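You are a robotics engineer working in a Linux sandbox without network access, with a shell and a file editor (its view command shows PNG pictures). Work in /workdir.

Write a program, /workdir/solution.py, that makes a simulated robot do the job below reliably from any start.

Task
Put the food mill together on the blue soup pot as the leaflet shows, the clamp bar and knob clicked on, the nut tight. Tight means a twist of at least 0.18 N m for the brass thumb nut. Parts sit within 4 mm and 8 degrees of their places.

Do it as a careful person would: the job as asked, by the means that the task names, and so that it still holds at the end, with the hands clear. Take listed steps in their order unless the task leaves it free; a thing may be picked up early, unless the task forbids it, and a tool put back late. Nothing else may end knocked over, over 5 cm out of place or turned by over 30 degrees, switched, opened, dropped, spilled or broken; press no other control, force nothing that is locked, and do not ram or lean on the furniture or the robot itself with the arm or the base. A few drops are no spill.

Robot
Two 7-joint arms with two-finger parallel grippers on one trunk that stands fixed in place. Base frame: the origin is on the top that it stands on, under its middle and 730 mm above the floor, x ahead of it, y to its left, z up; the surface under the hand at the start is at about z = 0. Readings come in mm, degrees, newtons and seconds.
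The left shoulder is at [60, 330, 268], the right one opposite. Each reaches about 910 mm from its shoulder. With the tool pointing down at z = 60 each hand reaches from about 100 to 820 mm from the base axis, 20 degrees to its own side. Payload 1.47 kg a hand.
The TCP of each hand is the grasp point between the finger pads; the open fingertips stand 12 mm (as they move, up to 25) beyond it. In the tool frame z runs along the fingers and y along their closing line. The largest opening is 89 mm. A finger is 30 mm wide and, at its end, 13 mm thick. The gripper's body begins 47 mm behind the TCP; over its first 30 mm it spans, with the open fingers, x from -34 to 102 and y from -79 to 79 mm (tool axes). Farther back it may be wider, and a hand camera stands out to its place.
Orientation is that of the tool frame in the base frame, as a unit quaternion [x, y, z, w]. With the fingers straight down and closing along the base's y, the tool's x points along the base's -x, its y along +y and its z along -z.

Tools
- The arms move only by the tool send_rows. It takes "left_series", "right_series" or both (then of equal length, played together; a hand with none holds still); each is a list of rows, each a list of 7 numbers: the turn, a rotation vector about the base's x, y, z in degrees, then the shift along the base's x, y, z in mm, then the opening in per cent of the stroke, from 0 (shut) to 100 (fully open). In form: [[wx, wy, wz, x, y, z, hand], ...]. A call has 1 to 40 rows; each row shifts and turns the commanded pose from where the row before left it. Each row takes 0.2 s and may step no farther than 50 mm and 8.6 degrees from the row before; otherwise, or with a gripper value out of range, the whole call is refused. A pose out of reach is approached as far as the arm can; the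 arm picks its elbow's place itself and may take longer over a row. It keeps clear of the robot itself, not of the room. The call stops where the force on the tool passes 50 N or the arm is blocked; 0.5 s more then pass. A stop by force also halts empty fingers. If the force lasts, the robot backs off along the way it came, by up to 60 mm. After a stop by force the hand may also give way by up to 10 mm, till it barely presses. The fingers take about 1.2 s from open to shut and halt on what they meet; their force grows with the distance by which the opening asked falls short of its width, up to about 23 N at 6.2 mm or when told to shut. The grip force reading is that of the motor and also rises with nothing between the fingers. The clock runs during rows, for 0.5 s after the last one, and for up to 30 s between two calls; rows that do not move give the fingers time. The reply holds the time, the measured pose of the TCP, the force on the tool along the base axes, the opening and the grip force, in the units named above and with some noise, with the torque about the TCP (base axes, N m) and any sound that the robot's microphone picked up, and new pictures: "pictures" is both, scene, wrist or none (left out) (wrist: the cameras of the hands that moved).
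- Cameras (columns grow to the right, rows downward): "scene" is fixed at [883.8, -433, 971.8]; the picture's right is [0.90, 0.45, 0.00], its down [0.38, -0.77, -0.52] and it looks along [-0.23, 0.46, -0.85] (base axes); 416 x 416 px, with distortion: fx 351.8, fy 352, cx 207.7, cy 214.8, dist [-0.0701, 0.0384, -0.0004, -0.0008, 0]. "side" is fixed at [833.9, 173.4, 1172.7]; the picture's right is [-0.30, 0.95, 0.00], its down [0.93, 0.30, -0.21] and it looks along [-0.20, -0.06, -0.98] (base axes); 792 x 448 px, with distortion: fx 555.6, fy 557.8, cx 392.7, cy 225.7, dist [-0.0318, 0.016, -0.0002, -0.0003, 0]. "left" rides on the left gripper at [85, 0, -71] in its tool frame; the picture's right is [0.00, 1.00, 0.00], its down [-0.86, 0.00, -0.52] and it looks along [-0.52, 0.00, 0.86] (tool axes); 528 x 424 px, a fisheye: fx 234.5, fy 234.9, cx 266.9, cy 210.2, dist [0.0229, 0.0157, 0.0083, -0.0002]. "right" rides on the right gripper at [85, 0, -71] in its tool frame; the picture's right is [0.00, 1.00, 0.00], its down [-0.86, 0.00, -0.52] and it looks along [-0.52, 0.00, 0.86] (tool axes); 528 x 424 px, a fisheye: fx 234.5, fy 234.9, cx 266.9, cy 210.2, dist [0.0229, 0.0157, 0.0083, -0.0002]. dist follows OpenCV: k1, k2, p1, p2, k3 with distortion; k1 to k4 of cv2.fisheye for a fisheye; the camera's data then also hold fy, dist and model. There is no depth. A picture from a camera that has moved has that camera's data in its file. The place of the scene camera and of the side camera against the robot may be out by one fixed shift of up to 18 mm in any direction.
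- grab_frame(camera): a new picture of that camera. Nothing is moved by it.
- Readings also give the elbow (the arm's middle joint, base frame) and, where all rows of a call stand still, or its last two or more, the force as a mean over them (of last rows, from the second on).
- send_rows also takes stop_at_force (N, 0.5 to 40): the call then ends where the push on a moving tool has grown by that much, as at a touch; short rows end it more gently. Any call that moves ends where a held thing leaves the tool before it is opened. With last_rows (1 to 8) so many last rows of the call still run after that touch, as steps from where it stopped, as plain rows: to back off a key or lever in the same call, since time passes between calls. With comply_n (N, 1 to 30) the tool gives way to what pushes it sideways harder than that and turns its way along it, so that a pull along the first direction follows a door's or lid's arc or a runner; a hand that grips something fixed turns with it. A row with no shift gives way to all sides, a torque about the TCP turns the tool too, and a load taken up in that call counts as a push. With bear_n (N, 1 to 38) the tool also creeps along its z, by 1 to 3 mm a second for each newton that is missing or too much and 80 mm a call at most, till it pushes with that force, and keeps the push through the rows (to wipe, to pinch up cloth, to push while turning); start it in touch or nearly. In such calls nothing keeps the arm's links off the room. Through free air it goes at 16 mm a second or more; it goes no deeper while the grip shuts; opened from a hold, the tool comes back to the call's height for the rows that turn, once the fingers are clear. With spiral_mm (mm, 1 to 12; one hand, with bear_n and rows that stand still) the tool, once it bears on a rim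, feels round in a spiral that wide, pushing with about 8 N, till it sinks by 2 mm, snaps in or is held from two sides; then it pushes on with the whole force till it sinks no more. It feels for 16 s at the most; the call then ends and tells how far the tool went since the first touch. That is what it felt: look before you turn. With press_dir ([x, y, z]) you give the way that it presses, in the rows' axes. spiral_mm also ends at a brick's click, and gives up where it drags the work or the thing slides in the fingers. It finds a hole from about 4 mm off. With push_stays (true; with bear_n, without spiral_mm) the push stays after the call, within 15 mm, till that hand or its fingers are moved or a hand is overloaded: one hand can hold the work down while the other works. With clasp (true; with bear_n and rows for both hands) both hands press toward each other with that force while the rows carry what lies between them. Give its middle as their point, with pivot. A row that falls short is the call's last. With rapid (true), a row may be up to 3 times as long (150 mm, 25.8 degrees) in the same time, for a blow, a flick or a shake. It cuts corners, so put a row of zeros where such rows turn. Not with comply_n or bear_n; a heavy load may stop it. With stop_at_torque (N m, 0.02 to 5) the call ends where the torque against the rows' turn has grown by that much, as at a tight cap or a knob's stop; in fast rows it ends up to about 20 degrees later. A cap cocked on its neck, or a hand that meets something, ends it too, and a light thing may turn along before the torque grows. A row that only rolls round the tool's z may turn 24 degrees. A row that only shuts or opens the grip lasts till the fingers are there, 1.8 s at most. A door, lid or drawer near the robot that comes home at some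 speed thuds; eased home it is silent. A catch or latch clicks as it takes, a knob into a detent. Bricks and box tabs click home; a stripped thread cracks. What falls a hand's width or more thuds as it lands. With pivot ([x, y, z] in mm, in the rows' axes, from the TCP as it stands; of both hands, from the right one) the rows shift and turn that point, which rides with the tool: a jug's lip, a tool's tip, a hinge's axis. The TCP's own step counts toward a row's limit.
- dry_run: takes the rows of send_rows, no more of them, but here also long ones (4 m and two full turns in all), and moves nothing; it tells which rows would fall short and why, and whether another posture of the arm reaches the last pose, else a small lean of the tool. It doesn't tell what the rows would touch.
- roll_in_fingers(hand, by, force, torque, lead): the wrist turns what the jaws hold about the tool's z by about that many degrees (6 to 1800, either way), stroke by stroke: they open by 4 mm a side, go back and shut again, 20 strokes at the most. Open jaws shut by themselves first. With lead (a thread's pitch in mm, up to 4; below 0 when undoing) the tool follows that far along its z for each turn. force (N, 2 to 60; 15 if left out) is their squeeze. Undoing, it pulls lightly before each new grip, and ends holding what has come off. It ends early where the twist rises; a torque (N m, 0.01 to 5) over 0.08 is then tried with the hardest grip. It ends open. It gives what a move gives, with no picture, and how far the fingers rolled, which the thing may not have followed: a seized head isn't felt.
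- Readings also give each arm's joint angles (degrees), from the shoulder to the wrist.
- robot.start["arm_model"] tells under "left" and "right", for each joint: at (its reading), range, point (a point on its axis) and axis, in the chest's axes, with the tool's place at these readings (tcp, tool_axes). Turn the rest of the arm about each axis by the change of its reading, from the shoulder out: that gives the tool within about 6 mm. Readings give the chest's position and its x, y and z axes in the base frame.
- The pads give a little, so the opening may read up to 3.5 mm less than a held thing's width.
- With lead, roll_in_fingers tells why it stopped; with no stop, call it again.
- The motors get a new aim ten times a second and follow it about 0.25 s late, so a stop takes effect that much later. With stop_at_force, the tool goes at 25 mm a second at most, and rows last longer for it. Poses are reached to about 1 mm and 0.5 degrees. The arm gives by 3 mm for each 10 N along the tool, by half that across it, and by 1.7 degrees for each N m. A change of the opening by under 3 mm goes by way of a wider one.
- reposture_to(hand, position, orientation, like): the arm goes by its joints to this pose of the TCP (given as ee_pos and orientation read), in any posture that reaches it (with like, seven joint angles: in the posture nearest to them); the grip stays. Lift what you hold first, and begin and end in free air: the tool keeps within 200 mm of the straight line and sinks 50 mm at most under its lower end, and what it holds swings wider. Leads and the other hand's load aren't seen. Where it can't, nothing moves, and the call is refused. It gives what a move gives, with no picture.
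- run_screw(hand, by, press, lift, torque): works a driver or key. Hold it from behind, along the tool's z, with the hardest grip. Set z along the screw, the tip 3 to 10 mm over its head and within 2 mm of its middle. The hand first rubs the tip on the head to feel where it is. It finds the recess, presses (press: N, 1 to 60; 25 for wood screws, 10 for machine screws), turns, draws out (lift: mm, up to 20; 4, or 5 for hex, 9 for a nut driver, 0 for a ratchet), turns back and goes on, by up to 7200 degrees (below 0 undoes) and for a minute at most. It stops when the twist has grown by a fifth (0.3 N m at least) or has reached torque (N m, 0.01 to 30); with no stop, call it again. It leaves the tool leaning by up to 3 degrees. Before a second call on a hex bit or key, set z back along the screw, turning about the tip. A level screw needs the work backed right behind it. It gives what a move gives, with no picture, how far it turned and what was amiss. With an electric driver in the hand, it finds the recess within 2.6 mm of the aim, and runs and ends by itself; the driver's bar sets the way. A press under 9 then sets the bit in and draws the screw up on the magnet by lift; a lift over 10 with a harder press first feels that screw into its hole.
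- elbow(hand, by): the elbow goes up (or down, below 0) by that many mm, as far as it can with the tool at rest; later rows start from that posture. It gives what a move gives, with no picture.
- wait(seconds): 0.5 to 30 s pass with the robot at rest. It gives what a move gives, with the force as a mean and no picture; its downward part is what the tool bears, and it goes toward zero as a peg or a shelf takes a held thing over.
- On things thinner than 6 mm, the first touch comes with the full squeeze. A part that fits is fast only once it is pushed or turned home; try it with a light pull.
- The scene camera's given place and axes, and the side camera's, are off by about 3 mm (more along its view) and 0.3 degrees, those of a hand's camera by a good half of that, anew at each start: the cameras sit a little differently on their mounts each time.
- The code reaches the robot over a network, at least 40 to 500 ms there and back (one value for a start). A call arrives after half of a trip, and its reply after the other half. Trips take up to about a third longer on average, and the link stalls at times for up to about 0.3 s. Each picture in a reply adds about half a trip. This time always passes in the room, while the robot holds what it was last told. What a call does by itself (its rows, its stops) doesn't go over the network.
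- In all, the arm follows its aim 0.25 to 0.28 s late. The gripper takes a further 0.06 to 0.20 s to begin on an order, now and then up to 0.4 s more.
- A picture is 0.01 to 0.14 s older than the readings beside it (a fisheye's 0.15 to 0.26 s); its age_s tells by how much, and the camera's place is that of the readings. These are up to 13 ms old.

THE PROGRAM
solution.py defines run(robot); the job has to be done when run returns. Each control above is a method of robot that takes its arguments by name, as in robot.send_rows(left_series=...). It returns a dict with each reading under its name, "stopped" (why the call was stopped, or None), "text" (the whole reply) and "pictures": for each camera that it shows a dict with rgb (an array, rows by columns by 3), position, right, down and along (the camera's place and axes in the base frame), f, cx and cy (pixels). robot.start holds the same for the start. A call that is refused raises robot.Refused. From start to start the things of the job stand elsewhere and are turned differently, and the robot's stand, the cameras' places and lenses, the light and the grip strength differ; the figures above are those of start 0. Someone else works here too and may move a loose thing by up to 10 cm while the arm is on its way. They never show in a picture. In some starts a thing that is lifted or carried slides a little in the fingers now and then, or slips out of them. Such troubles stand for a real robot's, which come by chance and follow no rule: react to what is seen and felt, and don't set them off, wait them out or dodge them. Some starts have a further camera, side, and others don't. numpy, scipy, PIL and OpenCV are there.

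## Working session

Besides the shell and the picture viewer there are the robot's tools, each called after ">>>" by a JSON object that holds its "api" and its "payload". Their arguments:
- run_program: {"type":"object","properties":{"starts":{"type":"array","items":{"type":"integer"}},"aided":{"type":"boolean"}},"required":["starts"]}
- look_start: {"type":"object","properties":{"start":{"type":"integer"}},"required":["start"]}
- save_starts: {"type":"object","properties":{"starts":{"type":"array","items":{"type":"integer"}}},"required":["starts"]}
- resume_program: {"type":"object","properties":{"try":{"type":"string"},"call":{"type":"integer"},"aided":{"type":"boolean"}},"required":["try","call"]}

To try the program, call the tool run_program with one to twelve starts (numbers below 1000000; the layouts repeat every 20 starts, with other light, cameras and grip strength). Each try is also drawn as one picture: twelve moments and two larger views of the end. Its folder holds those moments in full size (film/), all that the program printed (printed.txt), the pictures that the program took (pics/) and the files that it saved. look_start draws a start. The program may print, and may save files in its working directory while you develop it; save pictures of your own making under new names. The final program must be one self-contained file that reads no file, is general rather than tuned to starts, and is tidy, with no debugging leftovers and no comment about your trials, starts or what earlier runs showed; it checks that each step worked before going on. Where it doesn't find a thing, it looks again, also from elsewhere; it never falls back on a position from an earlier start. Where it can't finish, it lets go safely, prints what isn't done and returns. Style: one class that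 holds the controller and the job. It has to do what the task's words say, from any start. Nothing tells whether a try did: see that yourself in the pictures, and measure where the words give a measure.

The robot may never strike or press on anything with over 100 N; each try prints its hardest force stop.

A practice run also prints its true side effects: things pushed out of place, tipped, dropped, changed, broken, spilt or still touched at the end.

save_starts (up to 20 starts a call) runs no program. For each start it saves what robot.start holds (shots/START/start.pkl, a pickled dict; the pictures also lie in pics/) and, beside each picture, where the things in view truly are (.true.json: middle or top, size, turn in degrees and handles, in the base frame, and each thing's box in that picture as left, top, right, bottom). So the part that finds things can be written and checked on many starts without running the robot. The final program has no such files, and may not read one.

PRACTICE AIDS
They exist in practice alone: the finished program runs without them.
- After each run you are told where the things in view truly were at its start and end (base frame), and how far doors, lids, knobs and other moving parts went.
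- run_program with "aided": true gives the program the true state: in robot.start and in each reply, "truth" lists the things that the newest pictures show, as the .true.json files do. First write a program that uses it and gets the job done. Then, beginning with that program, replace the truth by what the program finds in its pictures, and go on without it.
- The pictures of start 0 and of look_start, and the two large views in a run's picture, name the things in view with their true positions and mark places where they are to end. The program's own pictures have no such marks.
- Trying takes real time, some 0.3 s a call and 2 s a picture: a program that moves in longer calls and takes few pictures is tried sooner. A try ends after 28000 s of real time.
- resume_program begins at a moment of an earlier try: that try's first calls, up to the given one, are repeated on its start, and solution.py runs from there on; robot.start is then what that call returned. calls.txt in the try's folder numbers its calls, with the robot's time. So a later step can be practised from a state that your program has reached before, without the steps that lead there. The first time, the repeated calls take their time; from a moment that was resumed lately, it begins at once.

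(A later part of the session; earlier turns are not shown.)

```bash
cd /workdir; cat src/d_planning.py; cat src/b_models.py
```

```text
# ------------------------------------------------------------------------------------- planning

HANDS = {"left": 1, "right": -1}
OTHER = {"left": "right", "right": "left"}
DOWN = turn(Y * 180)
CELL, CORNER, CELLS = 2.0, np.array([-100.0, -900.0]), (520, 940)
PITCHES = (0, 10, -10, 20, -20, 32, -32, 45, -45, 56, -56, 66, -66, 90, -90, 124, -124, 135, -135, 148, -148)
SKIRT = np.vstack([Z * -60, ring(48, -36, 38)[0]])
UPPER_ARM, PADDING, FULL_STRETCH = solid(boxes=[box((-14, 14), (5, 70), (-10, 280))], step=50), 62, 636


def hold(width, span, frames, cost=0):
    """Where a part may be gripped: it is width thick over a span of the z axis of each of the frames."""
    return SimpleNamespace(width=width, span=span, frames=frames, cost=cost)


def part(base, seat, gates, *holds):
    """A part sits at seat on its base; on the way down it is lined up at the gates, which are heights above the seat."""
    return SimpleNamespace(base=base, seat=shift(*seat), gates=gates, holds=holds)


RIM = [turn(Z * bearing) @ shift(82, 0, 65) @ turn(Y * 18) @ turn(Z * side)
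       for bearing in range(50, 311, 20) for side in (90, -90)]
PARTS = {
    "hopper": part("pot", (0, 0, 70.3), (45, 23), hold(6, (-28, 4), RIM)),
    "disc": part("hopper", (0, 0, 2.5), (90, 8), hold(11.6, (4, 24), turned(AROUND))),
    "paddle": part("disc", (0, 0, 3.2), (85, 17), hold(12.4, (54, 88), turned(AROUND))),
    "spring": part("paddle", (0, 0, 31), (100, 86, 61, 42), hold(19.6, (1, 29), turned(AROUND))),
    "bar": part("paddle", (0, 0, 54.5), (78, 53, 28, 14), hold(26.6, (10, 30), turned((0, 180))),
                hold(26.6, (17, 30), turned(AROUND), 6)),
    "crank": part("paddle", (0, 0, 88), (45, 29, 16), hold(22, (0, 13.8), turned((0, 180))),
                  hold(7.6, (6.5, 28), [shift(62) @ frame for frame in turned(AROUND)], 7)),
    "nut": part("paddle", (0, 0, 109), (26, 8), hold(26.6, (0, 15.6), turned(AROUND))),
    "knob": part("crank", (62, 0, 5.3), (46, 29), hold(25.6, (6, 34), turned(AROUND))),
}
HALFWAY_UP = {"bar": turned([0], X * 24, X * -24, Y * 60, Y * -60), "crank": turned([0], Y * 65),
              "nut": [turn(Y * 90) @ spin for spin in turned(AROUND[::3])]}


def seat_height(name):
    return 0 if name == "pot" else seat_height(PARTS[name].base) + PARTS[name].seat[2, 3]


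def squared(name, pose):
    """A part's pose; a round part is turned about its own axis until its y is level."""
    return level(pose[:3, 3], heading(pose[:3, 2])) @ turn(Y * tilt_of(pose)) if name in ROUND else pose


def cells(points):
    return tuple(np.clip((points[:, :2] - CORNER) / CELL, 0, np.subtract(CELLS, 1)).astype(int).T)


def terrain(things, wall=math.inf):
    """A map of the greatest height of the things at each place, with a wall beyond a given y."""
    heights = np.zeros(CELLS, np.float32)
    for model, pose in things:
        points = carry(pose, model.skin).astype(np.float32)
        np.maximum.at(heights, cells(points), points[:, 2])
    heights[:, CORNER[1] + CELL * np.arange(CELLS[1]) > wall] = 900
    return cv2.dilate(heights, np.ones((3, 3), np.uint8))


def widened(heights, margin):
    size = 2 * round(margin / CELL) + 1
    return cv2.dilate(heights, cv2.getStructuringElement(cv2.MORPH_ELLIPSE, (size, size)))


def headroom(heights, points):
    return float((points[:, 2] - heights[cells(points)]).min())


def grounded(model, pose, boards):
    """The pose, raised where it has the model a little below the top of the counter or of a board."""
    sink = -headroom(cv2.erode(terrain(boards), np.ones((7, 7), np.uint8)), carry(pose, model.skin))
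    return shift(z=sink * (0 < sink < 7)) @ pose


@functools.cache
def gripper(narrow, wide):
    """The room that the gripper takes while its opening goes from narrow to wide, with a margin round its body."""
    fingers = [np.array([np.minimum(a[0], b[0]), np.maximum(a[1], b[1])])
               for a, b in zip(finger_boxes(narrow), finger_boxes(wide))]
    body = [box((-35, 36), (-55, 55), (-80, -45)), box((-41, 41), (-57, 57), (-200, -80)), box((-11, 11), (-89, 89), (-92, -42)),
            box((-62, -35), (-22, 22), (-126, -74)), box((36, 114), (-22, 22), (-130, -58))]
    model = solid(boxes=fingers + body, step=50)
    model.skin = np.vstack([surface(solid(boxes=fingers[:4], step=50), 4), surface(model, 10)])
    return model


def arm_of(start, hand):
    """An arm as it stood at the start. Its ridge is to hold the leaflet's top, which stands close to the shoulders."""
    model, chest = start["arm_model"][hand], np.array(start["chest position"])
    points, tool = chest + model["point"], shift(*chest + model["tcp"])
    tool[:3, :3] = np.transpose(model["tool_axes"])
    return SimpleNamespace(side=HANDS[hand], shoulder=points[0], angles=np.array(model["at"]), points=points,
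                           axes=np.array(model["axis"]), tool=tool, ridge=np.zeros((1, 3)))


def bones(elbow, wrist, hinge, tool):
    """Points along the middle of a forearm and its wrist."""
    return np.vstack([between(elbow, wrist, 40), between(wrist - 75 * hinge, wrist + 75 * hinge, 50),
                      carry(tool, between(Z * -292, Z * -132, 40))])


def underside(points):
    return (points[:, None] + SKIRT).reshape(-1, 3)


def skeleton(arm, angles):
    """The arm at these joint angles; its rates tell how the tool shifts and turns with each joint."""
    pose, points, axes = shift(), [], []
    for angle, point, axis in zip(angles - arm.angles, arm.points, arm.axes):
        points.append(carry(pose, point))
        axes.append(pose[:3, :3] @ axis)
        pose = pose @ shift(*point) @ turn(axis * angle) @ shift(*-point)
    tool, elbow, wrist = pose @ arm.tool, points[3], points[4]
    return SimpleNamespace(tool=tool, bones=bones(elbow, wrist, axes[5], tool),
                           rates=np.hstack([np.radians(np.cross(axes, tool[:3, 3] - points)), 5 * np.array(axes)]).T,
                           splay=abs((elbow - arm.shoulder) @ unit(np.cross(Z, wrist - arm.shoulder))))


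def angles_for(arm, angles, tool):
    """The joint angles that bring the tool to a pose close by with the least change, as rows do."""
    for _ in range(2):
        now = skeleton(arm, angles)
        miss = np.r_[(tool - now.tool)[:3, 3], 5 * rotation_of(tool @ inverse(now.tool))]
        angles = angles + now.rates.T @ np.linalg.solve(now.rates @ now.rates.T + 0.2 * np.eye(6), miss)
    return angles


def crowding(arm, inward, forward):
    """The cost of the upper arm, which bulges towards the other arm, coming near the ridge at these shoulder angles."""
    ridge = carry(turn(Y * -forward) @ turn(Z * arm.side * inward), arm.ridge - arm.shoulder) * (1, -arm.side, 1)
    return max(PADDING - distance(UPPER_ARM, ridge).min(), 0) ** 2 / 12


def elbow_swing(arm, angles, poses, heights, other):
    """The steps in joint angles by which the elbow should swing before the tool goes on from the first of the poses.

    It is to stay up, unless that brings the arm near the ridge, the heights or the other arm's bones.
    """
    def awkwardness(angles):
        now = skeleton(arm, angles)
        return (crowding(arm, *angles[:2]) + max(now.splay - 40, 0) / 40 + max(abs(angles[2]) - 50, 0) / 25
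                + max(15 - headroom(heights, underside(now.bones)), 0) / 5 + max(170 - cdist(now.bones, other).min(), 0) / 20
                + max(abs(angles).max() - 168, 0) / 5)

    def cost(angles):
        costs = [awkwardness(angles := angles_for(arm, angles, pose)) for pose in poses]
        return max(costs) + np.mean(costs)

    least, best, tool = cost(angles) - 1, [], skeleton(arm, angles).tool
    for way in (1, -1):
        steps, drift = [angles], way * np.eye(7)[0]
        while len(steps) < 10 and least > len(steps) / 10:
            idle = np.linalg.svd(skeleton(arm, steps[-1]).rates)[2][-1]
            drift = idle * math.copysign(12, idle @ drift)
            steps.append(angles_for(arm, steps[-1] + drift, tool))
            if awkwardness(steps[-1]) > awkwardness(angles) + 5:
                break
            if (total := cost(steps[-1]) + len(steps) / 10) < least:
                least, best = total, steps[1:]
    return best


def posture(arm, tool):
    """The arm at a tool pose with its elbow up: its stretch, its shoulder's angles, its wrist's twist, bend and roll."""
    along, shoulder = tool[:3, 2], arm.shoulder
    flange = tool[:3, 3] - 246.8 * along
    fore = unit((flange - shoulder) * (1, 1, 0))
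    for _ in range(5):
        out = unit(fore - (fore @ along) * along)
        wrist = flange - 76 * out
        stretch = float(np.linalg.norm(wrist - shoulder))
        side = unit(np.array([shoulder[1] - wrist[1], wrist[0] - shoulder[0], 0.0]))
        rise = math.degrees(math.acos(np.clip((297.7 ** 2 + stretch ** 2 - 351.2 ** 2) / (2 * 297.7 * stretch), -1, 1)))
        elbow = shoulder + 297.7 * carry(turn(side * -rise), unit(wrist - shoulder))
        fore = carry(turn(side * 12.75), unit(wrist - elbow))
    hinge = np.cross(out, along)
    return SimpleNamespace(stretch=stretch, inward=-arm.side * heading(wrist - shoulder),
                           forward=angle_between(wrist - shoulder, Z) - rise - 10.2, twist=angle_between(hinge, side),
                           bend=angle_between(fore, along), roll=heading((out @ tool[:3, 0], hinge @ tool[:3, 0])),
                           bones=bones(elbow, wrist, hinge, tool))


def strain(arm, tool, rise, heights):
    """The cost of a tool pose to an arm; infinite where it can't. With a rise, it must also lift it and draw it back."""
    lean, costs, crowded = angle_between(tool[:3, 2], -Z), [], 0
    for pose in [tool, shift(z=rise) @ tool, tool @ shift(z=-55)][:1 if not rise else 2 if lean < 8 else 3]:
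        up = posture(arm, pose)
        if not (230 < up.stretch < FULL_STRETCH and 12 < up.bend < 150 and up.twist < 115 and abs(up.roll) < 160
                and headroom(heights, underside(up.bones)) > 5):
            return math.inf
        if crowding(arm, up.inward, up.forward) > crowded:
            crowded = max(crowded, min(crowding(arm, up.inward + swing, up.forward + swing ** 2 / 100) + swing / 15
                                       for swing in (0, 15, 30)))
        costs.append(max(up.stretch - 590, 0) ** 2 / 400 + max(abs(up.roll) - 110, 0) / 30 + max(30 - up.bend, 0) / 10)
    return lean / 25 + min(crowded, 10 + crowded / 3) + sum(costs) / len(costs)


@functools.cache
def pad_offsets(width, low, high, pitch):
    """The ways to lay the pads over a part's span at this pitch, as (cost, tool's pose in the frame), best first.

    Fingers that come from the side should reach well past the axis, or a round part may be squeezed out.
    """
    tip, margin = fingertip(width), 0.5 + 4.5 * math.sin(math.radians(pitch)) ** 2
    axis = between(Z * low, Z * high, 0.25)
    options = []
    for slide, depth in itertools.product((0, 5, -5, 10, -10), np.arange((high - low) / 2 + 1.5, -8, -1.5)):
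        pose = shift(z=(low + high) / 2) @ turn(Y * pitch) @ DOWN @ shift(slide, 0, depth - tip)
        x, _, z = carry(inverse(pose), axis).T
        within = tip - z[(abs(x) < 14) & (z < tip - 0.5) & (z > tip - 40)]
        if 0.25 * len(within) >= 7:
            contact = 0.25 * np.minimum(within / margin, 1).sum()
            options.append((100 / contact + abs(slide) * 0.15 + abs(pitch) / 12 + depth / 50, pose))
    return sorted(options, key=lambda option: option[0])


def plan_move(name, pose, goals, rise, arms, heights, failed):
    """The cheapest grasp that takes a part from its pose to one of the goals, given as (cost, pose).

    arms maps each hand to its arm and its tool's present pose; grasps like the failed ones cost more.
    The cost is infinite where there is none.
    """
    skin = thinned(MODELS[name].skin, 400)
    sites = [(spec, frame) for spec in PARTS[name].holds for frame in spec.frames]
    best, known = SimpleNamespace(cost=math.inf), {}

    def effort(hand, tool, lift):
        key = hand, lift, (np.rint(tool[:3] * (30, 30, 30, 0.2)) + 0.0).tobytes()
        if key not in known:
            known[key] = strain(arms[hand][0], tool, lift, heights)
        return known[key]

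    def clear(tool, width, play):
        return headroom(heights, carry(tool, gripper(width + 4, width + play).skin)) > 1.2

    for pitch, (spec, frame), hand in itertools.product(PITCHES, sites, arms):
        offsets = pad_offsets(spec.width, *spec.span, pitch)
        usual = frame @ offsets[0][1]
        tool = pose @ usual
        if spec.cost + offsets[0][0] >= best.cost or tool[2, 2] > -0.35 or abs(tool[2, 1]) > 0.6:
            continue
        start = spec.cost + effort(hand, tool, 60) + 2 * abs(tool[2, 1]) + apart(tool, arms[hand][1]) / 600
        start += askew(tool, arms[hand][1]) / 180 + sum(20 for other in failed if apart(tool, other) < 30 and askew(tool, other) < 40)
        if start + offsets[0][0] >= best.cost:
            continue
        ends = [(cost + effort(hand, goal @ usual, rise) + abs(wrap(yaw_of(goal) - yaw_of(pose))) / 360, goal)
                for cost, goal in goals if goal[2] @ usual[:, 2] < 0.1 and abs(goal[2] @ usual[:, 1]) < abs(tool[2, 1]) + 0.18]
        ends = sorted((end for end in ends if end[0] < math.inf), key=lambda end: end[0])
        for (grip_cost, offset), (play, play_cost) in itertools.product(offsets, ((16, 0), (9, 1.5))) if ends else ():
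            grip, cost = frame @ offset, start + grip_cost + play_cost
            if cost + ends[0][0] >= best.cost or not clear(pose @ grip, spec.width, play):
                continue
            if distance(gripper(spec.width + play, spec.width + play), carry(inverse(grip), skin)).min() < 0.3:
                continue
            for end_cost, goal in ends:
                if cost + end_cost < best.cost and clear(goal @ grip, spec.width, 12):
                    best = SimpleNamespace(cost=cost + end_cost, name=name, pose=pose, hand=hand, grip=grip, goal=goal,
                                           width=spec.width, gap=spec.width + play)
    return best


def plan_push(hopper, step, arms, heights):
    """The best grasp of the hopper's rim to push it along by a step, as nearly from behind as can be."""
    best = SimpleNamespace(cost=math.inf)
    for hand, frame, pitch in itertools.product(HANDS, RIM, PITCHES[:5]):
        grasp = hopper @ frame @ pad_offsets(6, -28, 4, pitch)[0][1]
        cost = angle_between((hopper - hopper @ frame)[:3, 3] * (1, 1, 0), step) / 5
        cost += strain(arms[hand], grasp, 60, heights) + strain(arms[hand], shift(*step) @ grasp, 60, heights)
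        if cost < best.cost and headroom(heights, carry(grasp, gripper(10, 22).skin)) > 3:
            best = SimpleNamespace(cost=cost, hand=hand, grasp=grasp)
    return best


def plan_tightening(crank, arms, heights, wide, failed=()):
    """The best way for one hand to turn the nut while the other, lying nearly level, holds the crank's pin."""
    best = SimpleNamespace(cost=math.inf)
    for turner, holder in itertools.permutations(HANDS):
        over = carry(crank, (0, 0, 45))
        twist = level(over, heading(over - arms[turner].shoulder) + 180) @ DOWN
        rolling, turning = strain(arms[turner], twist, 25, heights), posture(arms[turner], twist).bones
        for bearing, lean in itertools.product((0, 15, -15, 30, -30), (75, 82)):
            hold = (level(carry(crank, (62, 0, 26)), yaw_of(crank) + bearing) @ turn(Y * lean) @ turn(Z * 180) @ DOWN
                    @ shift(z=-14))
            cost = rolling + abs(bearing) / 15 + (lean - 75) / 10
            cost += sum(40 - askew(hold, plan.hold) for plan in failed if plan.holder == holder and askew(hold, plan.hold) < 40)
            for pose in (hold, hold @ shift(z=-60)):
                holding = posture(arms[holder], pose).bones
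                cost += (strain(arms[holder], pose, 0, heights) + max(60 - headroom(wide, underside(holding)), 0) / 15
                         + max(230 - cdist(holding, turning).min(), 0) / 12)
            if cost < best.cost and headroom(heights, carry(hold, gripper(36, 36).skin)) > 3:
                best = SimpleNamespace(cost=cost, turner=turner, twist=twist, holder=holder, hold=hold)
    return best


def attitude(tool):
    """A tool's lean from straight down, as a rotation vector, and its yaw."""
    return rotation_of(swing(-Z, tool[:3, 2])), yaw_of(tool @ DOWN)


def lifted(arm, tool, points, heights):
    """The tool pose, lifted until the arm and these points of the tool are over the heights."""
    return shift(z=max(-headroom(heights, np.vstack([carry(tool, points), underside(posture(arm, tool).bones)])), 0)) @ tool


def drawn_in(arm, tool):
    """The tool pose, moved towards the shoulder until the arm isn't stretched out."""
    return shift(*unit((arm.shoulder - tool[:3, 3])[:2]) * max(posture(arm, tool).stretch - FULL_STRETCH, 0)) @ tool


def route(arm, start, roll, goal, points, heights, step):
    """Poses from start, where the wrist stands at roll, to goal, lifted to keep the points and the arm over the heights."""
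    (lean, yaw), (goal_lean, goal_yaw) = attitude(start), attitude(goal)
    expected = posture(arm, goal).roll - roll + heading(goal[:3, 3] - arm.shoulder) - heading(start[:3, 3] - arm.shoulder)
    spin = expected + wrap(goal_yaw - yaw - expected)
    count = math.ceil(max(apart(start, goal) / step, math.hypot(spin, np.linalg.norm(goal_lean - lean)) * 4 / step, 1))
    poses = [placed(turn(lean + (goal_lean - lean) * share) @ turn(Z * (yaw + spin * share)) @ DOWN,
                    start[:3, 3] + (goal - start)[:3, 3] * share) for share in np.linspace(0, 1, count + 1)]
    needed = np.array([lifted(arm, pose, points, heights)[2, 3] for pose in poses])
    index = np.arange(count + 1)
    for i, pose in enumerate(poses):
        pose[2, 3] = min(max(pose[2, 3], (needed - 0.8 * step * np.maximum(abs(index - i) - 1, 0)).max()), 420)
    return [drawn_in(arm, pose) for pose in poses] + [goal]


def rows_through(poses, step):
    """The turns and shifts, none longer than step, that lead from the first of the poses through the others."""
    rows = []
    for last, pose in itertools.pairwise(poses):
        change = np.r_[rotation_of(pose @ inverse(last)), (pose - last)[:3, 3]]
        count = math.ceil(max(askew(pose, last) / min(8.4, step / 3), apart(pose, last) / step, 1))
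        rows += [(change / count).tolist()] * count
    return rows


def likeliest_offset(misses, closing):
    """Where a hole most likely lies from where it was seen, given the level offsets at which it was missed.

    The fingers centre their load, so the doubt is least along their closing line.
    """
    grid = np.stack(np.meshgrid(*[np.arange(-4, 4.1, 0.25)] * 2), axis=-1)
    chance = np.exp(-0.5 * ((grid ** 2).sum(axis=2) + (grid @ closing[:2]) ** 2) / 1.5 ** 2)
    for miss in misses:
        chance *= 1 - 0.9 * np.exp(-(((grid - miss) ** 2).sum(axis=2) / 0.9 ** 2) ** 2)
    return grid.reshape(-1, 2)[cv2.GaussianBlur(chance, (0, 0), 2.5).argmax()]


# --------------------------------------------------------------------------------------- models

RED, BRASS, GREY, WOOD, BUSY = range(6, 11)
AROUND = range(0, 360, 15)


def fingertip(gap):
    """How far the fingertips stand beyond the TCP at this opening."""
    return math.sqrt(55.3 ** 2 - (gap / 2 - 9) ** 2) - 30.2


def finger_outline():
    """Edges of the open fingers, in the tool's frame."""
    y, z = 44.6, fingertip(88.85)
    lines = [[(-12, y, z), (12, y, z)], [(-15.1, y, z - 3), (-15.1, y, z - 28)],
             [(15.2, y + 6.8, z - 2), (15.2, y + 6.8, z - 10)], [(15.2, y + 2.5, z - 1.1), (15.2, y + 5.8, z - 1.1)]]
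    return solid(lines=[np.array(line) * (1, side, 1) for line in lines for side in (1, -1)], step=0.7)


def finger_boxes(gap, margin=0.0):
    y, z = gap / 2, fingertip(gap)
    half = [box((-15, 15), (y, y + 7), (z - 44, z)), box((-15, 15), (y + 7, y + 14), (z - 44, z - 13)),
            box((-19, 19), (y + 1, y + 24), (-47, z - 40))]
    return [np.sort(b * (1, side, 1), axis=0) + np.array([[-margin], [margin]]) for b in half for side in (1, -1)]


def blade(radius, count):
    """Points of the paddle's blade, which rises anticlockwise from the paddle's x axis."""
    angle = np.radians(np.linspace(0, 330.5, count))
    return np.c_[radius * np.cos(angle), radius * np.sin(angle), 2 + 3.4 * angle]


def turned(yaws, *rests):
    return [turn(Z * yaw) @ turn(rest) for rest in rests or [(0, 0, 0)] for yaw in yaws]


def kind(model, rests, colour=None, patch=lambda skin: skin):
    """Give a model the ways it may lie, and the colour that a patch of its skin shows."""
    model.rests, model.colour, model.patch = rests, colour, patch(model.skin)
    return model


UPRIGHT = turned([0])
MODELS = {
    "counter": kind(solid(lines=[[(-400, -603, 0), (0, -603, 0), (0, 603, 0), (-400, 603, 0)]], step=8),
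                    turned(np.arange(-3, 3.1, 0.5))),
    "leaflet": kind(solid(boxes=[box((-0.5, 0), (-211, 211), (0, 302))], step=6),
                    turned(np.arange(-24, 24.1, 1.5), Y * -29.4), GREY, lambda skin: skin[skin[:, 2] < 45]),
    "board": kind(solid(boxes=[box((-139, 139), (-149.5, 149.5), (0, 8.5))], step=6),
                  turned(range(0, 180, 2)), WOOD, lambda skin: skin[skin[:, 2] > 8]),
    "fittings": kind(solid([rod(5.4, 9, 29, shift(-64, 75))],
                           [box((104.5, 115.5), (-45.5, 45.5), (9, 14))]), UPRIGHT),
    "pot": kind(solid([lathe([(0, 0), (70.1, 0), (70.6, 88.8), (66.9, 88.4), (66.8, 5.5), (0, 5.5)])], step=3),
                UPRIGHT, GREY, lambda skin: skin[skin[:, 2] > 88]),
    "hopper": kind(solid([lathe([(52.7, 0), (62, 0), (67, 19), (77.9, 19), (77.9, 21.5), (69.5, 21.5), (84.6, 68.6),
                                 (82.6, 70.8), (61.2, 2), (52.7, 2)]),
                          lathe([(0, 96), (7.5, 96), (9.5, 112), (9.5, 158), (5.5, 166), (0, 166)],
                                shift(z=47.5) @ turn(Y * 90))],
                         [box((80, 96), (-8, 8), (46, 50))], step=3),
                   turned(range(0, 360, 6)), RED, lambda skin: skin[skin[:, 0] > 100]),
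    "disc": kind(solid([rod(58.4, 0, 3), lathe([(0, 3), (5.8, 3), (5.8, 23), (4, 25.7), (0, 25.7)])], step=2),
                 UPRIGHT + turned(AROUND[::2], Y * 10, Y * 159), GREY),
    "paddle": kind(solid([rod(13, 10, 31), rod(6.25, 31, 88),
                          lathe([(0, 101.3), (3, 101.3), (3, 111.2), (1.7, 112.7), (0, 112.7)])],
                         [box((-3.8, 3.8), (-3.8, 3.8), (88, 101.3))], [[(13, 0, 2), *blade(54, 121), (11.3, -6.4, 21.6)]],
                         [blade(radius, 2 * radius) for radius in range(16, 54, 4)]),
                   turned(AROUND[::2], Y * 0, Y * 18, Y * -18, X * 18, X * -18) + turned(AROUND, Y * 116, Y * -116),
                   GREY, lambda skin: skin[skin[:, 2] < 25]),
    "spring": kind(solid([tube(7.4, 9.4, 1, 29)], step=1), UPRIGHT + turned(AROUND[:12], Y * 90), BUSY),
    "bar": kind(solid([tube(7.5, 13.7, 9.5, 30.3)],
                      [box(sorted((9 * side, 90 * side)), (-10.7, 10.7), (10, 15.6)) for side in (1, -1)]
                      + [box(sorted((87 * side, 90 * side)), (-10.2, 10.2), (0, 10)) for side in (1, -1)]),
                turned(range(0, 180, 5), X * 0, X * 180) + turned(range(0, 360, 6), X * 90), RED),
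    "crank": kind(solid([lathe([(0, 3.5), (3.9, 3.5), (3.9, 28.2), (2.6, 29.7), (0, 29.7)], shift(62))],
                        [box((-11, 4.5), (4.5, 11), (0, 13.8)), box((4.5, 11), (-4.5, 11), (0, 13.8)),
                         box((-4.5, 11), (-11, -4.5), (0, 13.8)), box((-11, -4.5), (-11, 4.5), (0, 13.8)),
                         box((11, 71.6), (-8, 8), (0, 3.5))], step=1),
                  turned(range(0, 360, 10), Y * 0, Y * 14, Y * -14, X * 25, X * -25, X * 90, X * -90, Y * -168), GREY),
    "nut": kind(solid([lathe([(3.15, 0), (13.2, 0), (13.2, 14.9), (12.7, 15.6), (3.15, 15.6)])], step=1),
                UPRIGHT + turned(AROUND[::3], Y * 30) + turned(AROUND[:12], Y * 90), BRASS),
    "knob": kind(solid([lathe([(0, 0), (9, 0), (12.1, 10.6), (12.9, 22.3), (11.9, 33.1), (5.3, 37.7), (0, 38)])], step=1),
                 UPRIGHT + turned(AROUND, Y * 90), RED),
}
BLADE_ENDS = solid(lines=[[(13, 0, 2), (54, 0, 2)], [blade(54, 2)[1], (11.3, -6.4, 21.6)]], step=1)
MILL, ROUND = solid([rod(91, 0, 146)], step=3), ("disc", "spring", "nut", "knob")
END_FOR_END = {name: shift(z=length) @ turn(X * 180) for name, length in (("spring", 30), ("nut", 15.6), ("knob", 39))}
MOUNT = shift(85.15, 0, -70.25) @ turn(Y * -31.125) @ turn(Z * 90)
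```

```bash
cd /workdir; cat src/a_geometry.py; cat dev.py; ls runs | tail -30
```

```text
"""Put the food mill together on the blue soup pot.

Lengths are in mm and angles in degrees. A pose is a 4 x 4 matrix. Every part has a small solid
model, whose pose is found by fitting the model's edges to the hand cameras' pictures.
"""
import contextlib
import functools
import itertools
import math
import re
from types import SimpleNamespace

import cv2
import numpy as np
from scipy.spatial.distance import cdist
from scipy.spatial.transform import Rotation

# ---------------------------------------------------------------------------------------- poses

X, Y, Z = np.eye(3)


def unit(v):
    return v / (np.linalg.norm(v, axis=-1, keepdims=True) + 1e-12)


def shift(x=0.0, y=0.0, z=0.0):
    pose = np.eye(4)
    pose[:3, 3] = x, y, z
    return pose


def turn(vector):
    """The pose that turns by a rotation vector."""
    pose = np.eye(4)
    pose[:3, :3] = cv2.Rodrigues(np.radians(np.asarray(vector, float)))[0]
    return pose


def inverse(pose):
    return np.linalg.inv(pose)


def carry(pose, points):
    return np.asarray(points, float) @ pose[:3, :3].T + pose[:3, 3]


def rotation_of(pose):
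    return Rotation.from_matrix(pose[:3, :3]).as_rotvec(degrees=True)


def placed(pose, position):
    """The same orientation at another position."""
    pose = pose.copy()
    pose[:3, 3] = position
    return pose


def heading(vector):
    return math.degrees(math.atan2(vector[1], vector[0]))


def wrap(angle, period=360.0):
    return (angle + period / 2) % period - period / 2


def angle_between(a, b):
    return math.degrees(math.acos(np.clip(unit(a) @ unit(b), -1, 1)))


def tilt_of(pose):
    return angle_between(pose[:3, 2], Z)


def swing(a, b):
    """The shortest turn from direction a to direction b."""
    axis = np.cross(a, b)
    if np.linalg.norm(axis) < 1e-9:
        axis = np.cross(a, X if abs(a[0]) < 0.9 else Y)
    return turn(unit(axis) * angle_between(a, b))


def yaw_of(pose):
    return heading((swing(pose[:3, 2], Z) @ pose)[:3, 0])


def level(position, yaw=0.0):
    return placed(turn(Z * yaw), position)


def levelled(pose, pivot):
    """The pose stood upright about one of its own points."""
    return level(carry(pose, pivot), yaw_of(pose)) @ shift(*-pivot)


def apart(a, b):
    return float(np.linalg.norm(a[:3, 3] - b[:3, 3]))


def askew(a, b):
    return float(np.linalg.norm(rotation_of(a @ inverse(b))))


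def midway(a, b):
    return placed(turn(rotation_of(b @ inverse(a)) / 2) @ a, (a + b)[:3, 3] / 2)


# --------------------------------------------------------------------------------------- solids


def lathe(profile, frame=shift()):
    """A solid of revolution from an anticlockwise (r, z) outline, about the frame's z."""
    start = np.array(profile, float)
    end = np.roll(start, -1, axis=0)
    normal = unit((end - start) @ np.array([[0.0, -1.0], [1.0, 0.0]]))
    return SimpleNamespace(frame=frame, back=inverse(frame), start=start, end=end, normal=normal)


def rod(radius, bottom, top, frame=shift()):
    return lathe([(0, bottom), (radius, bottom), (radius, top), (0, top)], frame)


def tube(bore, radius, bottom, top):
    return lathe([(bore, bottom), (radius, bottom), (radius, top), (bore, top)])


def box(xs, ys, zs):
    return np.array([xs, ys, zs], float).T


def solid(lathes=(), boxes=(), lines=(), sheet=(), step=1.5):
    """A model: solids of revolution, boxes, further edges as polylines, and points of a thin sheet."""
    segments = [(a, b) for line in lines for a, b in zip(line[:-1], line[1:])]
    for low, high in boxes:
        corners = [np.where(pick, high, low) for pick in itertools.product((0, 1), repeat=3)]
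        segments += [(a, b) for a, b in itertools.combinations(corners, 2) if np.sum(a != b) == 1]
    points, tangents = [np.zeros((0, 3))], [np.zeros((0, 3))]
    for a, b in segments:
        a, b = np.array(a, float), np.array(b, float)
        points.append(between(a, b, step))
        tangents.append(np.tile(unit(b - a), (len(points[-1]), 1)))
    model = SimpleNamespace(lathes=list(lathes), boxes=list(boxes), step=step,
                            points=np.vstack(points), tangents=np.vstack(tangents))
    model.skin = np.vstack([surface(model, min(2.5 * step, 4)), *sheet])
    model.middle = (model.skin.min(axis=0) + model.skin.max(axis=0)) / 2
    model.radius = np.linalg.norm(model.skin - model.middle, axis=1).max()
    return model


def between(a, b, step):
    count = max(1, round(np.linalg.norm(b - a) / step))
    return a + (b - a) * ((np.arange(count) + 0.5) / count)[:, None]


def ring(radius, z, step):
    """Points and tangents of a circle about the z axis."""
    angle = np.linspace(0, 2 * np.pi, max(8, round(2 * np.pi * radius / step)), endpoint=False)
    cos, sin = np.cos(angle), np.sin(angle)
    return np.c_[radius * cos, radius * sin, z + 0 * cos], np.c_[-sin, cos, 0 * cos]


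def lathe_edges(body, eye, step):
    """The creases and outlines of a solid of revolution as seen from eye."""
    eye = carry(body.back, eye)
    reach, bearing = math.hypot(eye[0], eye[1]) + 1e-9, math.atan2(eye[1], eye[0])
    points, tangents = [], []
    for i, ((r0, z0), (r1, z1), normal) in enumerate(zip(body.start, body.end, body.normal)):
        if r0 > 0:
            circle, along = ring(r0, z0, step)
            before = body.normal[i - 1]
            if before @ normal > 0.8:
                sight = np.c_[circle[:, :2] @ eye[:2] / r0 - r0, eye[2] - circle[:, 2]]
                outline = (sight @ before) * (sight @ normal) < 0
                circle, along = circle[outline], along[outline]
            points.append(circle)
            tangents.append(along)
        if normal[0] > 1e-6:
            cos = (r0 + normal[1] / normal[0] * (z0 - eye[2])) / reach
            for angle in (bearing - math.acos(cos), bearing + math.acos(cos)) if abs(cos) < 1 else ():
                out = np.array([math.cos(angle), math.sin(angle), 0.0])
                a, b = out * (r0 + 0.02) + Z * z0, out * (r1 + 0.02) + Z * z1
                points.append(between(a, b, step))
                tangents.append(np.tile(unit(b - a), (len(points[-1]), 1)))
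    return carry(body.frame, np.vstack(points)), np.vstack(tangents) @ body.frame[:3, :3].T


def hidden(model, points, eye):
    """Which of the points the model hides from eye (all in the model's frame)."""
    result = np.zeros(len(points), bool)
    length = np.linalg.norm(eye - points, axis=1, keepdims=True)
    with np.errstate(all="ignore"):
        for low, high in model.boxes:
            way = (eye - points) / length
            t0, t1 = (low + 0.02 - points) / way, (high - 0.02 - points) / way
            enter = np.maximum(np.minimum(t0, t1).max(axis=1), 0)
            result |= np.minimum(np.maximum(t0, t1).min(axis=1), length[:, 0]) > enter + 0.3
        for body in model.lathes:
            p = carry(body.back, points)
            way = (carry(body.back, eye) - p) / length
            (r0, z0), (r1, z1) = body.start.T, body.end.T
            z1 = np.where(z1 == z0, z0 + 1e-3, z1)
            slope = (r1 - r0) / (z1 - z0)
            r, dr = r0 + slope * (p[:, 2:] - z0), slope * way[:, 2:]
            a = (way[:, :2] ** 2).sum(axis=1, keepdims=True) - dr * dr
            b = (p[:, :2] * way[:, :2]).sum(axis=1, keepdims=True) - r * dr
            c = (p[:, :2] ** 2).sum(axis=1, keepdims=True) - r * r
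            root = np.sqrt(b * b - a * c)
            for t in ((-b - root) / a, (-b + root) / a):
                share = (p[:, 2:] + t * way[:, 2:] - z0) / (z1 - z0)
                result |= ((t > 0.5) & (t < length) & (share > 0) & (share < 1) & (r0 + r1 > 0)).any(axis=1)
    return result


def visible_edges(model, eye):
    parts = [(model.points, model.tangents)] + [lathe_edges(body, eye, model.step) for body in model.lathes]
    points, tangents = np.vstack([p for p, _ in parts]), np.vstack([t for _, t in parts])
    seen = ~hidden(model, points, eye)
    return points[seen], tangents[seen]


def distance(model, points):
    """The distance of points from the model's surface, below zero inside a box."""
    result = np.full(len(points), np.inf)
    for low, high in model.boxes:
        out = np.maximum(low - points, points - high)
        result = np.minimum(result, np.linalg.norm(np.maximum(out, 0), axis=1) + np.minimum(out.max(axis=1), 0))
    for body in model.lathes:
        p = carry(body.back, points)
        flat = np.c_[np.hypot(p[:, 0], p[:, 1]), p[:, 2]][:, None] - body.start
        edge = body.end - body.start
        share = np.clip((flat * edge).sum(axis=2) / (edge * edge).sum(axis=1), 0, 1)
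        result = np.minimum(result, np.linalg.norm(flat - share[..., None] * edge, axis=2).min(axis=1))
    return result


def surface(model, step):
    """Points spread over the model's surface."""
    points = [model.points[::max(1, round(step / model.step))]]
    for low, high in model.boxes:
        axes = [np.linspace(a, b, 2 + int((b - a) / step)) for a, b in zip(low, high)]
        grid = np.stack(np.meshgrid(*axes), axis=-1).reshape(-1, 3)
        points.append(grid[((grid == low) | (grid == high)).any(axis=1)])
    for body in model.lathes:
        for a, b in zip(body.start, body.end):
            points += [carry(body.frame, ring(r, z, step)[0]) for r, z in [a, *between(a, b, step)] if r > 0]
    return np.vstack(points)
import glob,pickle,json,sys,time
import numpy as np
np.set_printoptions(precision=2,suppress=True,linewidth=170)
for _f in sorted(glob.glob('/workdir/src/*.py')): exec(compile(open(_f).read(),_f,'exec'))
def L(run,n): return pickle.load(open(f'/workdir/runs/{run}/{n}.pkl','rb'))
def campose(p):
    T=np.eye(4); M=np.array([p['right'],p['down'],p['along']]).T; u,_,vt=np.linalg.svd(M); T[:3,:3]=u@vt; T[:3,3]=p['position']; return T
def sheet(ims,cols,out='/workdir/v/a.png'):
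    ims=[np.clip(i,0,255).astype(np.uint8) for i in ims]
    ims=[np.repeat(i[...,None],3,2) if i.ndim==2 else i for i in ims]
    while len(ims)%cols: ims.append(np.zeros_like(ims[0]))
    cv2.imwrite(out,np.vstack([np.hstack(ims[i:i+cols]) for i in range(0,len(ims),cols)])[...,::-1])
def overlay(view,items,n=400,others=(),pad=8,label=None,dots=True):
    px=[]
    for m,pose in items:
        p,_=visible_edges(m,carry(inverse(pose),view.camera[:3,3])); p=carry(pose,p)
        px.append(project(view,p[in_sight(view,p,others)]))
    allp=px[0] if len(px[0]) else project(view,carry(items[0][1],items[0][0].skin))
    lo,hi=allp.min(0),allp.max(0); c=(lo+hi)/2; h=(hi-lo).max()/2+pad; s=n/(2*h)
    M=np.array([[s,0,-(c[0]-h)*s],[0,s,-(c[1]-h)*s]])
    im=np.clip(cv2.warpAffine(view.rgb,M,(n,n),flags=cv2.INTER_CUBIC),0,255).astype(np.uint8)
    for q,col in zip(px,[(0,255,0),(0,255,255),(255,0,255)]*5):
        for u in (q-(c-h))*s if dots else []: cv2.circle(im,(int(u[0]*16),int(u[1]*16)),14,col,-1,cv2.LINE_AA,4)
    if label: cv2.putText(im,label,(4,16),0,0.5,(255,255,0),1)
    return im
def desc(T): return f"{T[:3,3]} yaw {yaw_of(T):.1f} tilt {tilt_of(T):.1f}"
def nominal():
    M=np.eye(4); a=math.radians(31.125)
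    M[:3,:3]=np.array([[0,1,0],[-math.cos(a),0,-math.sin(a)],[-math.sin(a),0,math.cos(a)]]).T; M[:3,3]=[85.15,0,-70.25]; return M
def pert(M,x): return placed(turn(x[3:6])@M,M[:3,3]+x[:3])
def joint(views,setup,x,sig,reaches=(8,4,2,2)):
    """setup(x)-> list of (model,pose,view index,camera pose). generic GN"""
    x=np.array(x,float); x0=x.copy(); prior=np.diag(1/np.square(sig))
    for reach in reaches:
        base=setup(x); alt=[setup(x+0.01*e) for e in np.eye(len(x))]; F=[]
        for k,(m,T,i,C) in enumerate(base):
            views[i].camera=C; e=edge_evidence(m,T,views[i],reach,())
            if not e: continue
            rel=inverse(C)@T@shift(*m.middle); D=[]
            for a in alt:
                d=inverse(rel)@inverse(a[k][3])@a[k][1]@shift(*m.middle); D.append(np.r_[d[:3,3],rotation_of(d)]/0.01)
            F.append((e[0]@np.array(D).T,*e[1:]))
        J,pl,st,sh=(np.concatenate(i) for i in zip(*F)); ch=np.zeros(len(x))
        for w in np.geomspace(reach/2,max(reach/5,.6),8):
            be=st*np.exp(-.5*((pl-(J@ch)[:,None])/w)**2); ma=be.sum(1)+1e-9
            W=J.T*(sh*ma/(ma+.25))/(6*w*w+2); ch=np.linalg.solve(W@J+prior,W@((be*pl).sum(1)/ma)-prior@(x-x0))
        x+=ch
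    sc=(st*np.exp(-.5*((pl-(J@ch)[:,None])/.8)**2)).max(1)@sh/sh.sum()
    return x,sc,np.sqrt(np.diag(np.linalg.inv(W@J+prior)))
def hough(views,T,rr,zz,res=0.25,arc=(0,360),per=False):
    rs=np.arange(*rr,res); zs=np.arange(*zz,res)[::-1]; ang=np.radians(np.linspace(*arc,72,endpoint=False)); out=[]
    R_,Z_=np.meshgrid(rs,zs)
    for v in views:
        acc=np.zeros(R_.shape)
        for a in ang:
            P=np.stack([R_*np.cos(a),R_*np.sin(a),Z_],-1); u=project(v,carry(T,P)); t=unit(project(v,carry(T,P+.1*np.array([-np.sin(a),np.cos(a),0])))-u)
            gx,gy=(sample(s,u) for s in v.slopes); g=np.linalg.norm(-gx*t[...,1:]+gy*t[...,:1],axis=-1); gt=np.linalg.norm(gx*t[...,:1]+gy*t[...,1:],axis=-1)
            acc+=np.clip(np.minimum(g,.12)-gt,0,None)
        out.append(acc/len(ang))
    im=np.mean(out,0); return im,rs,zs
def showh(im,rs,zs,s=8,step=5):
    k=s*(rs[1]-rs[0]); o=cv2.applyColorMap(np.clip(cv2.resize(im,None,fx=k,fy=k,interpolation=cv2.INTER_CUBIC)/im.max()*255,0,255).astype(np.uint8),cv2.COLORMAP_INFERNO)[...,::-1].copy()
    for r in range(int(np.ceil(rs[0]/step))*step,int(rs[-1])+1,step): cv2.putText(o,str(r),(int((r-rs[0])*s),10),0,.35,(0,255,0)); o[::3,int((r-rs[0])*s)]=90
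    for z in range(int(np.ceil(zs[-1]/step))*step,int(zs[0])+1,step): cv2.putText(o,str(z),(0,int((zs[0]-z)*s)),0,.35,(0,255,0)); o[int((zs[0]-z)*s),::3]=90
    return o
def peaks(im,rs,zs,n=8):
    m=(im==cv2.dilate(im,np.ones((7,7)))); i,j=np.nonzero(m); o=np.argsort(-im[i,j])[:n]
    return [(round(rs[j[k]],2),round(zs[i[k]],2),round(im[i[k],j[k]],3)) for k in o]
from scipy.spatial import cKDTree
def alledges(m,eye): return np.vstack([m.points]+[lathe_edges(b,eye,m.step)[0] for b in m.lathes])
def joint(views,setup,x,sig,reaches=(8,4,2,2),others=()):
    x=np.array(x,float); x0=x.copy(); prior=np.diag(1/np.square(sig))
    for reach in reaches:
        base=setup(x); alt=[setup(x+0.05*e) for e in np.eye(len(x))]; F=[]
        for k,(m,T,i,C) in enumerate(base):
            v=views[i]; v.camera=C; e=edge_evidence(m,T,v,reach,others)
            if not e: continue
            eye=carry(inverse(T),C[:3,3]); P,_=visible_edges(m,eye); P=P[in_sight(v,carry(T,P),others)]
            rel=inverse(C)@T; D=[]
            for a in alt:
                m2=a[k][0]; Q=P
                if m2 is not m:
                    A=alledges(m2,eye); Q=A[cKDTree(A).query(P)[1]]
                    Q=np.where(np.linalg.norm(Q-P,axis=1,keepdims=True)>0.3,P,Q)
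                D.append(((carry(inverse(rel)@inverse(a[k][3])@a[k][1],Q)-P)*e[0][:,:3]).sum(1)/0.05)
            F.append((np.array(D).T,*e[1:]))
        J,pl,st,sh=(np.concatenate(i) for i in zip(*F)); ch=np.zeros(len(x))
        for w in np.geomspace(reach/2,max(reach/5,.6),8):
            be=st*np.exp(-.5*((pl-(J@ch)[:,None])/w)**2); ma=be.sum(1)+1e-9
            W=J.T*(sh*ma/(ma+.25))/(6*w*w+2); ch=np.linalg.solve(W@J+prior,W@((be*pl).sum(1)/ma)-prior@(x-x0))
        x+=ch
    sc=(st*np.exp(-.5*((pl-(J@ch)[:,None])/.8)**2)).max(1)@sh/sh.sum()
    return x,sc,np.sqrt(np.diag(np.linalg.inv(W@J+prior)))
import functools
def cached(f):
    g=functools.lru_cache(None)(lambda t:f(*t)); return lambda x:g(tuple(np.round(x,5)))
class Fake:
    Refused=KeyError
    def __init__(s,n): s.start=pickle.load(open(f'/workdir/shots/{n%20}/start.pkl','rb'))
def survey(s):
    P=pickle.load(open(glob.glob(f'/workdir/runs/01[01]_start{s}/survey.pkl')[0],'rb'))
    if s in(2,18): P=P[:6]
    J=FoodMillJob(Fake(s)); shots=[(p['hand'],p,p['tool'],p['gap']) for p in P]; J.calibrate(shots); V=[J.view_of(*x) for x in shots]
    T={}
    for p in P:
        for t in p['truth']: T[{'arm':'crank'}.get(t['name'].split()[-1],t['name'].split()[-1])+(('L' if t['centre'][1]>100 else 'R') if 'board' in t['name'] else '')]=t
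    return J,V,T
def logviews(run,pred):
    D=L(run,'log'); out=[]
    for l in D['looks']:
        if pred(l):
            p=dict(l['pic'],rgb=cv2.imdecode(l['png'],1)); v=add_colours(make_view(p,l['tool'],D['mounts'][l['hand']],l['gap']),D['chromas'][l['hand']]); v.l=l; out.append(v)
    return D,out
def restore(run,call):
    D=L(run,'log'); l=[x for x in D['looks'] if x['call']<=call][-1]
    J=FoodMillJob(Fake(int(run.split('start')[1]))); J.counter=D['counter']; J.mounts=D['mounts']; J.chromas=D['chromas']
    J.fixtures=[(MODELS[n],p) for n,p in zip(('leaflet','board','board','fittings'),D['fixtures'])]
    J.poses=dict(l['poses']); J.built=list(l['built']); J.l=l; J.D=D; tools=dict(l['tools']); J.tool=lambda h:tools[h]; J.tools=tools; J.aims=dict(tools)
    return J
def setup(J):
    J.wall=J.counter[1,3]+585; lf=carry(J.fixtures[0][1],MODELS['leaflet'].points)
    for a in J.arms.values(): a.ridge=lf[lf[:,2]>190]
_restore=restore
def restore(run,call):
    J=_restore(run,call); setup(J); return J
035_start58
036_start11
036_start13
036_start15
037_start22
037_start26
037_start36
037_start37
037_start39
038_start60
038_start61
038_start62
038_start63
038_start64
038_start65
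038_start66
038_start67
038_start68
038_start69
039_start70
039_start71
039_start72
039_start73
039_start74
039_start75
039_start76
039_start77
039_start78
039_start79
039_start86
```

```bash
cd /workdir; cat runs/039_start77/trace.txt | cut -c1-260 | sed -n 1,200p | grep -n "" | sed -n 45,110p
```

```text
45:413s #140 search paddle 0.67  [427.  278.7   7.6] y-89.4 t0.0 
46:413s #140 APPROACH paddle left final=True cost 4.5 w12.4 gap 28.4 grip [ 0.  -0.  77.5] pitch 0 goalyaw 74 j [ 22 -12 -14 145  -4  47 -93]
47:435s #147   grip True moved(tool) [-0.2 -0.1 -0.1] [ 0.1 -0.1 -0.2] [0.66, 0.66, 0.66, 0.65] gap 12.2 
48:435s #147 pick_up True gap 12.2
49:457s #154   grip True moved(tool) [0.1 0.  0.1] [ 0.   0.3 -0. ] [0.55, 0.55, 0.54, 0.55] gap 12.2 
50:457s #154   track True [0.35] [0. 0. 0.] 
51:457s #154   measure disc True [0.37] [582.3 -76.9  72.5] y164.8 t0.1 
52:471s #158     guarded False left [1.1 0.7 3.8] F [-0.7, -0.4, -1.8] part [583.1 -76.   75.8] y73.6 t0.4
53:471s #158 lower True [583.1 -76.   75.8] y73.6 t0.4 aim [582.3 -76.9  76. ] y73.8 t0.1
54:485s #164   track True [0.39] [0. 0. 0.] 
55:485s #164 SITS paddle True [0.62, 0.62] [583.3 -76.   76. ] y73.7 t0.2 off [ 1.4  0.6 -0. ] 
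56:485s #164 >> The paddle is on.
57:522s #174 search spring 0.47  [ 706.  -477.7   -1. ] y-116.2 t0.0 
58:522s #174 APPROACH spring right final=True cost 6.0 w19.6 gap 35.6 grip [-0.  -0.  29.1] pitch 0 goalyaw -180 j [   3   49  -24   72   21   63 -115]
59:548s #181   grip True moved(tool) [-0.  -0.4  0. ] [ 0.1 -0.  -0. ] [0.47, 0.46, 0.47, 0.4] gap 20.0 
60:548s #181 pick_up True gap 20.0
61:566s #187   grip True moved(tool) [ 0.  -0.1  0.3] [ 0.  -0.  -0.1] [0.47, 0.4, 0.46, 0.37] gap 19.8 
62:566s #187   track True [0.39] [0. 0. 0.] 
63:566s #187   blade 73.7 
64:566s #187   measure paddle True [0.17, 0.12, 0.11] [583.7 -75.9  76. ] y73.7 t0.0 
65:623s #195 lower True [584.1 -75.9 115.6] y-179.9 t0.2 aim [583.7 -75.9 119. ] y-180.0 t0.0
66:636s #201   track True [0.36] [0. 0. 0.] 
67:636s #201 SITS spring True [0.52, 0.48] [582.5 -76.7 107.1] y-180.0 t2.3 off [-1.3 -0.6  0.1] 
68:636s #201 >> The spring is on.
69:651s #207     steer right 3 [ 34. -17. -35. 115. -10.  79. -87.] -> [ 10. -14. -14. 116.  -4.  78. -93.]
70:664s #213 search bar 0.78  [602.4 341.6   7.5] y146.5 t0.0 
71:664s #213 APPROACH bar left final=True cost 7.1 w26.6 gap 42.6 grip [ 2.3  0.  33.2] pitch 10 goalyaw 164 j [ 12  18 -16 121  20  35 -52]
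72:682s #220   grip True moved(tool) [ 0.3 -0.3  0.6] [-0.1 -0.2  0.1] [0.83, 0.83, 0.82, 0.83] gap 26.6 
73:682s #220 pick_up True gap 26.6
74:698s #226   grip True moved(tool) [-0.   0.1  0.2] [-0.2  0.1 -0. ] [0.84, 0.83, 0.83, 0.82] gap 26.6 
75:698s #226   track True [0.41] [0. 0. 0.] 
76:698s #226   blade 73.5 
77:698s #226   measure paddle True [0.14, 0.13, 0.13] [583.4 -75.9  76.1] y73.5 t0.5 
78:721s #236     guarded False left [-0.3 -0.8  5.7] F [-0.7, 0.1, 1.3] part [582.4 -78.6 129.8] y163.7 t0.3
79:721s #236 lower True [582.4 -78.6 129.8] y163.7 t0.3 aim [582.5 -77.7 128.1] y164.0 t0.0
80:724s #237     guarded False left [ 0.4 -0.2 14. ] F [-1.0, 0.8, 1.3] part [582.8 -78.8 129.8] y163.7 t0.3
81:727s #238     guarded False left [ 0.   0.  20.9] F [0.2, -0.1, 1.1] part [582.9 -79.  129.7] y163.7 t0.6
82:731s #239     guarded False left [-0.2 -0.3 28.1] F [-1.5, -0.1, 1.4] part [582.5 -79.3 129.8] y163.7 t0.4
83:735s #240    ! heard: snap
84:744s #244   grip True moved(tool) [ 0.  -0.1 -0.3] [ 0.2 -0.3  0.1] [0.8, 0.79, 0.79, 0.79] gap 26.6 
85:744s #244   track False [0.11] [0. 0. 0.] 
86:755s #248   grip True moved(tool) [-0. -0. -0.] [ 0.1 -0.   0. ] [0.8, 0.79, 0.79, 0.79] gap 26.6 
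87:755s #248   track False [0.16] [0. 0. 0.] 
88:767s #252   grip True moved(tool) [0. 0. 0.] [-0.  0.  0.] [0.8, 0.79, 0.79, 0.79] gap 26.6 
89:767s #252   track False [0.11] [0. 0. 0.] 
90:780s #256   grip False moved(tool) [0. 0. 0.] [ 0.  0. -0.] [0.12, 0.13, 0.18, 0.14] gap 26.6 
91:782s #257     guarded False left [ 8.6  5.1 23.5] F [-1.1, 1.0, -1.5] part [612.1 346.6  52.1] y146.6 t1.8
92:784s #258     guarded False left [ 8.4  3.7 55.1] F [-1.0, -0.4, -4.4] part [611.8 345.1  51.7] y146.6 t1.7
93:788s #260 set down
94:797s #264 search bar 0.00  False 
95:797s #264 APPROACH bar None
96:823s #273 survey (0,)
97:823s #273   track False [0.09] [0. 0. 0.] 
98:823s #273 search bar 0.23  [632.5 363.5  34.7] y-34.4 t94.5 
99:823s #273 search knob 0.50  [684.2  52.1  -2. ] y0.0 t0.0 
100:823s #273 search nut 0.68  [ 370.7 -122.4   -1.4] y0.0 t0.0 
101:823s #273 search crank 0.54  [655.6 144.9   5.8] y-3.7 t0.0 
102:880s #289   track False [0.06] [0. 0. 0.] 
103:880s #289 search bar 0.06  [ 489.8 -224.8   13. ] y179.5 t103.1 
104:880s #289 search bar 0.00 76 False 
105:880s #289 search bar 0.00 92 False 
106:880s #289 search bar 0.00 144 False 
107:925s #299 survey (120,)
108:925s #299   track False [0.12] [0. 0. 0.] 
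109:925s #299 search bar 0.28  [640.8 371.3  20.3] y-29.9 t70.6 
110:925s #299 search knob 0.49  [683.9  51.7  -2.5] y-0.0 t0.0 
```

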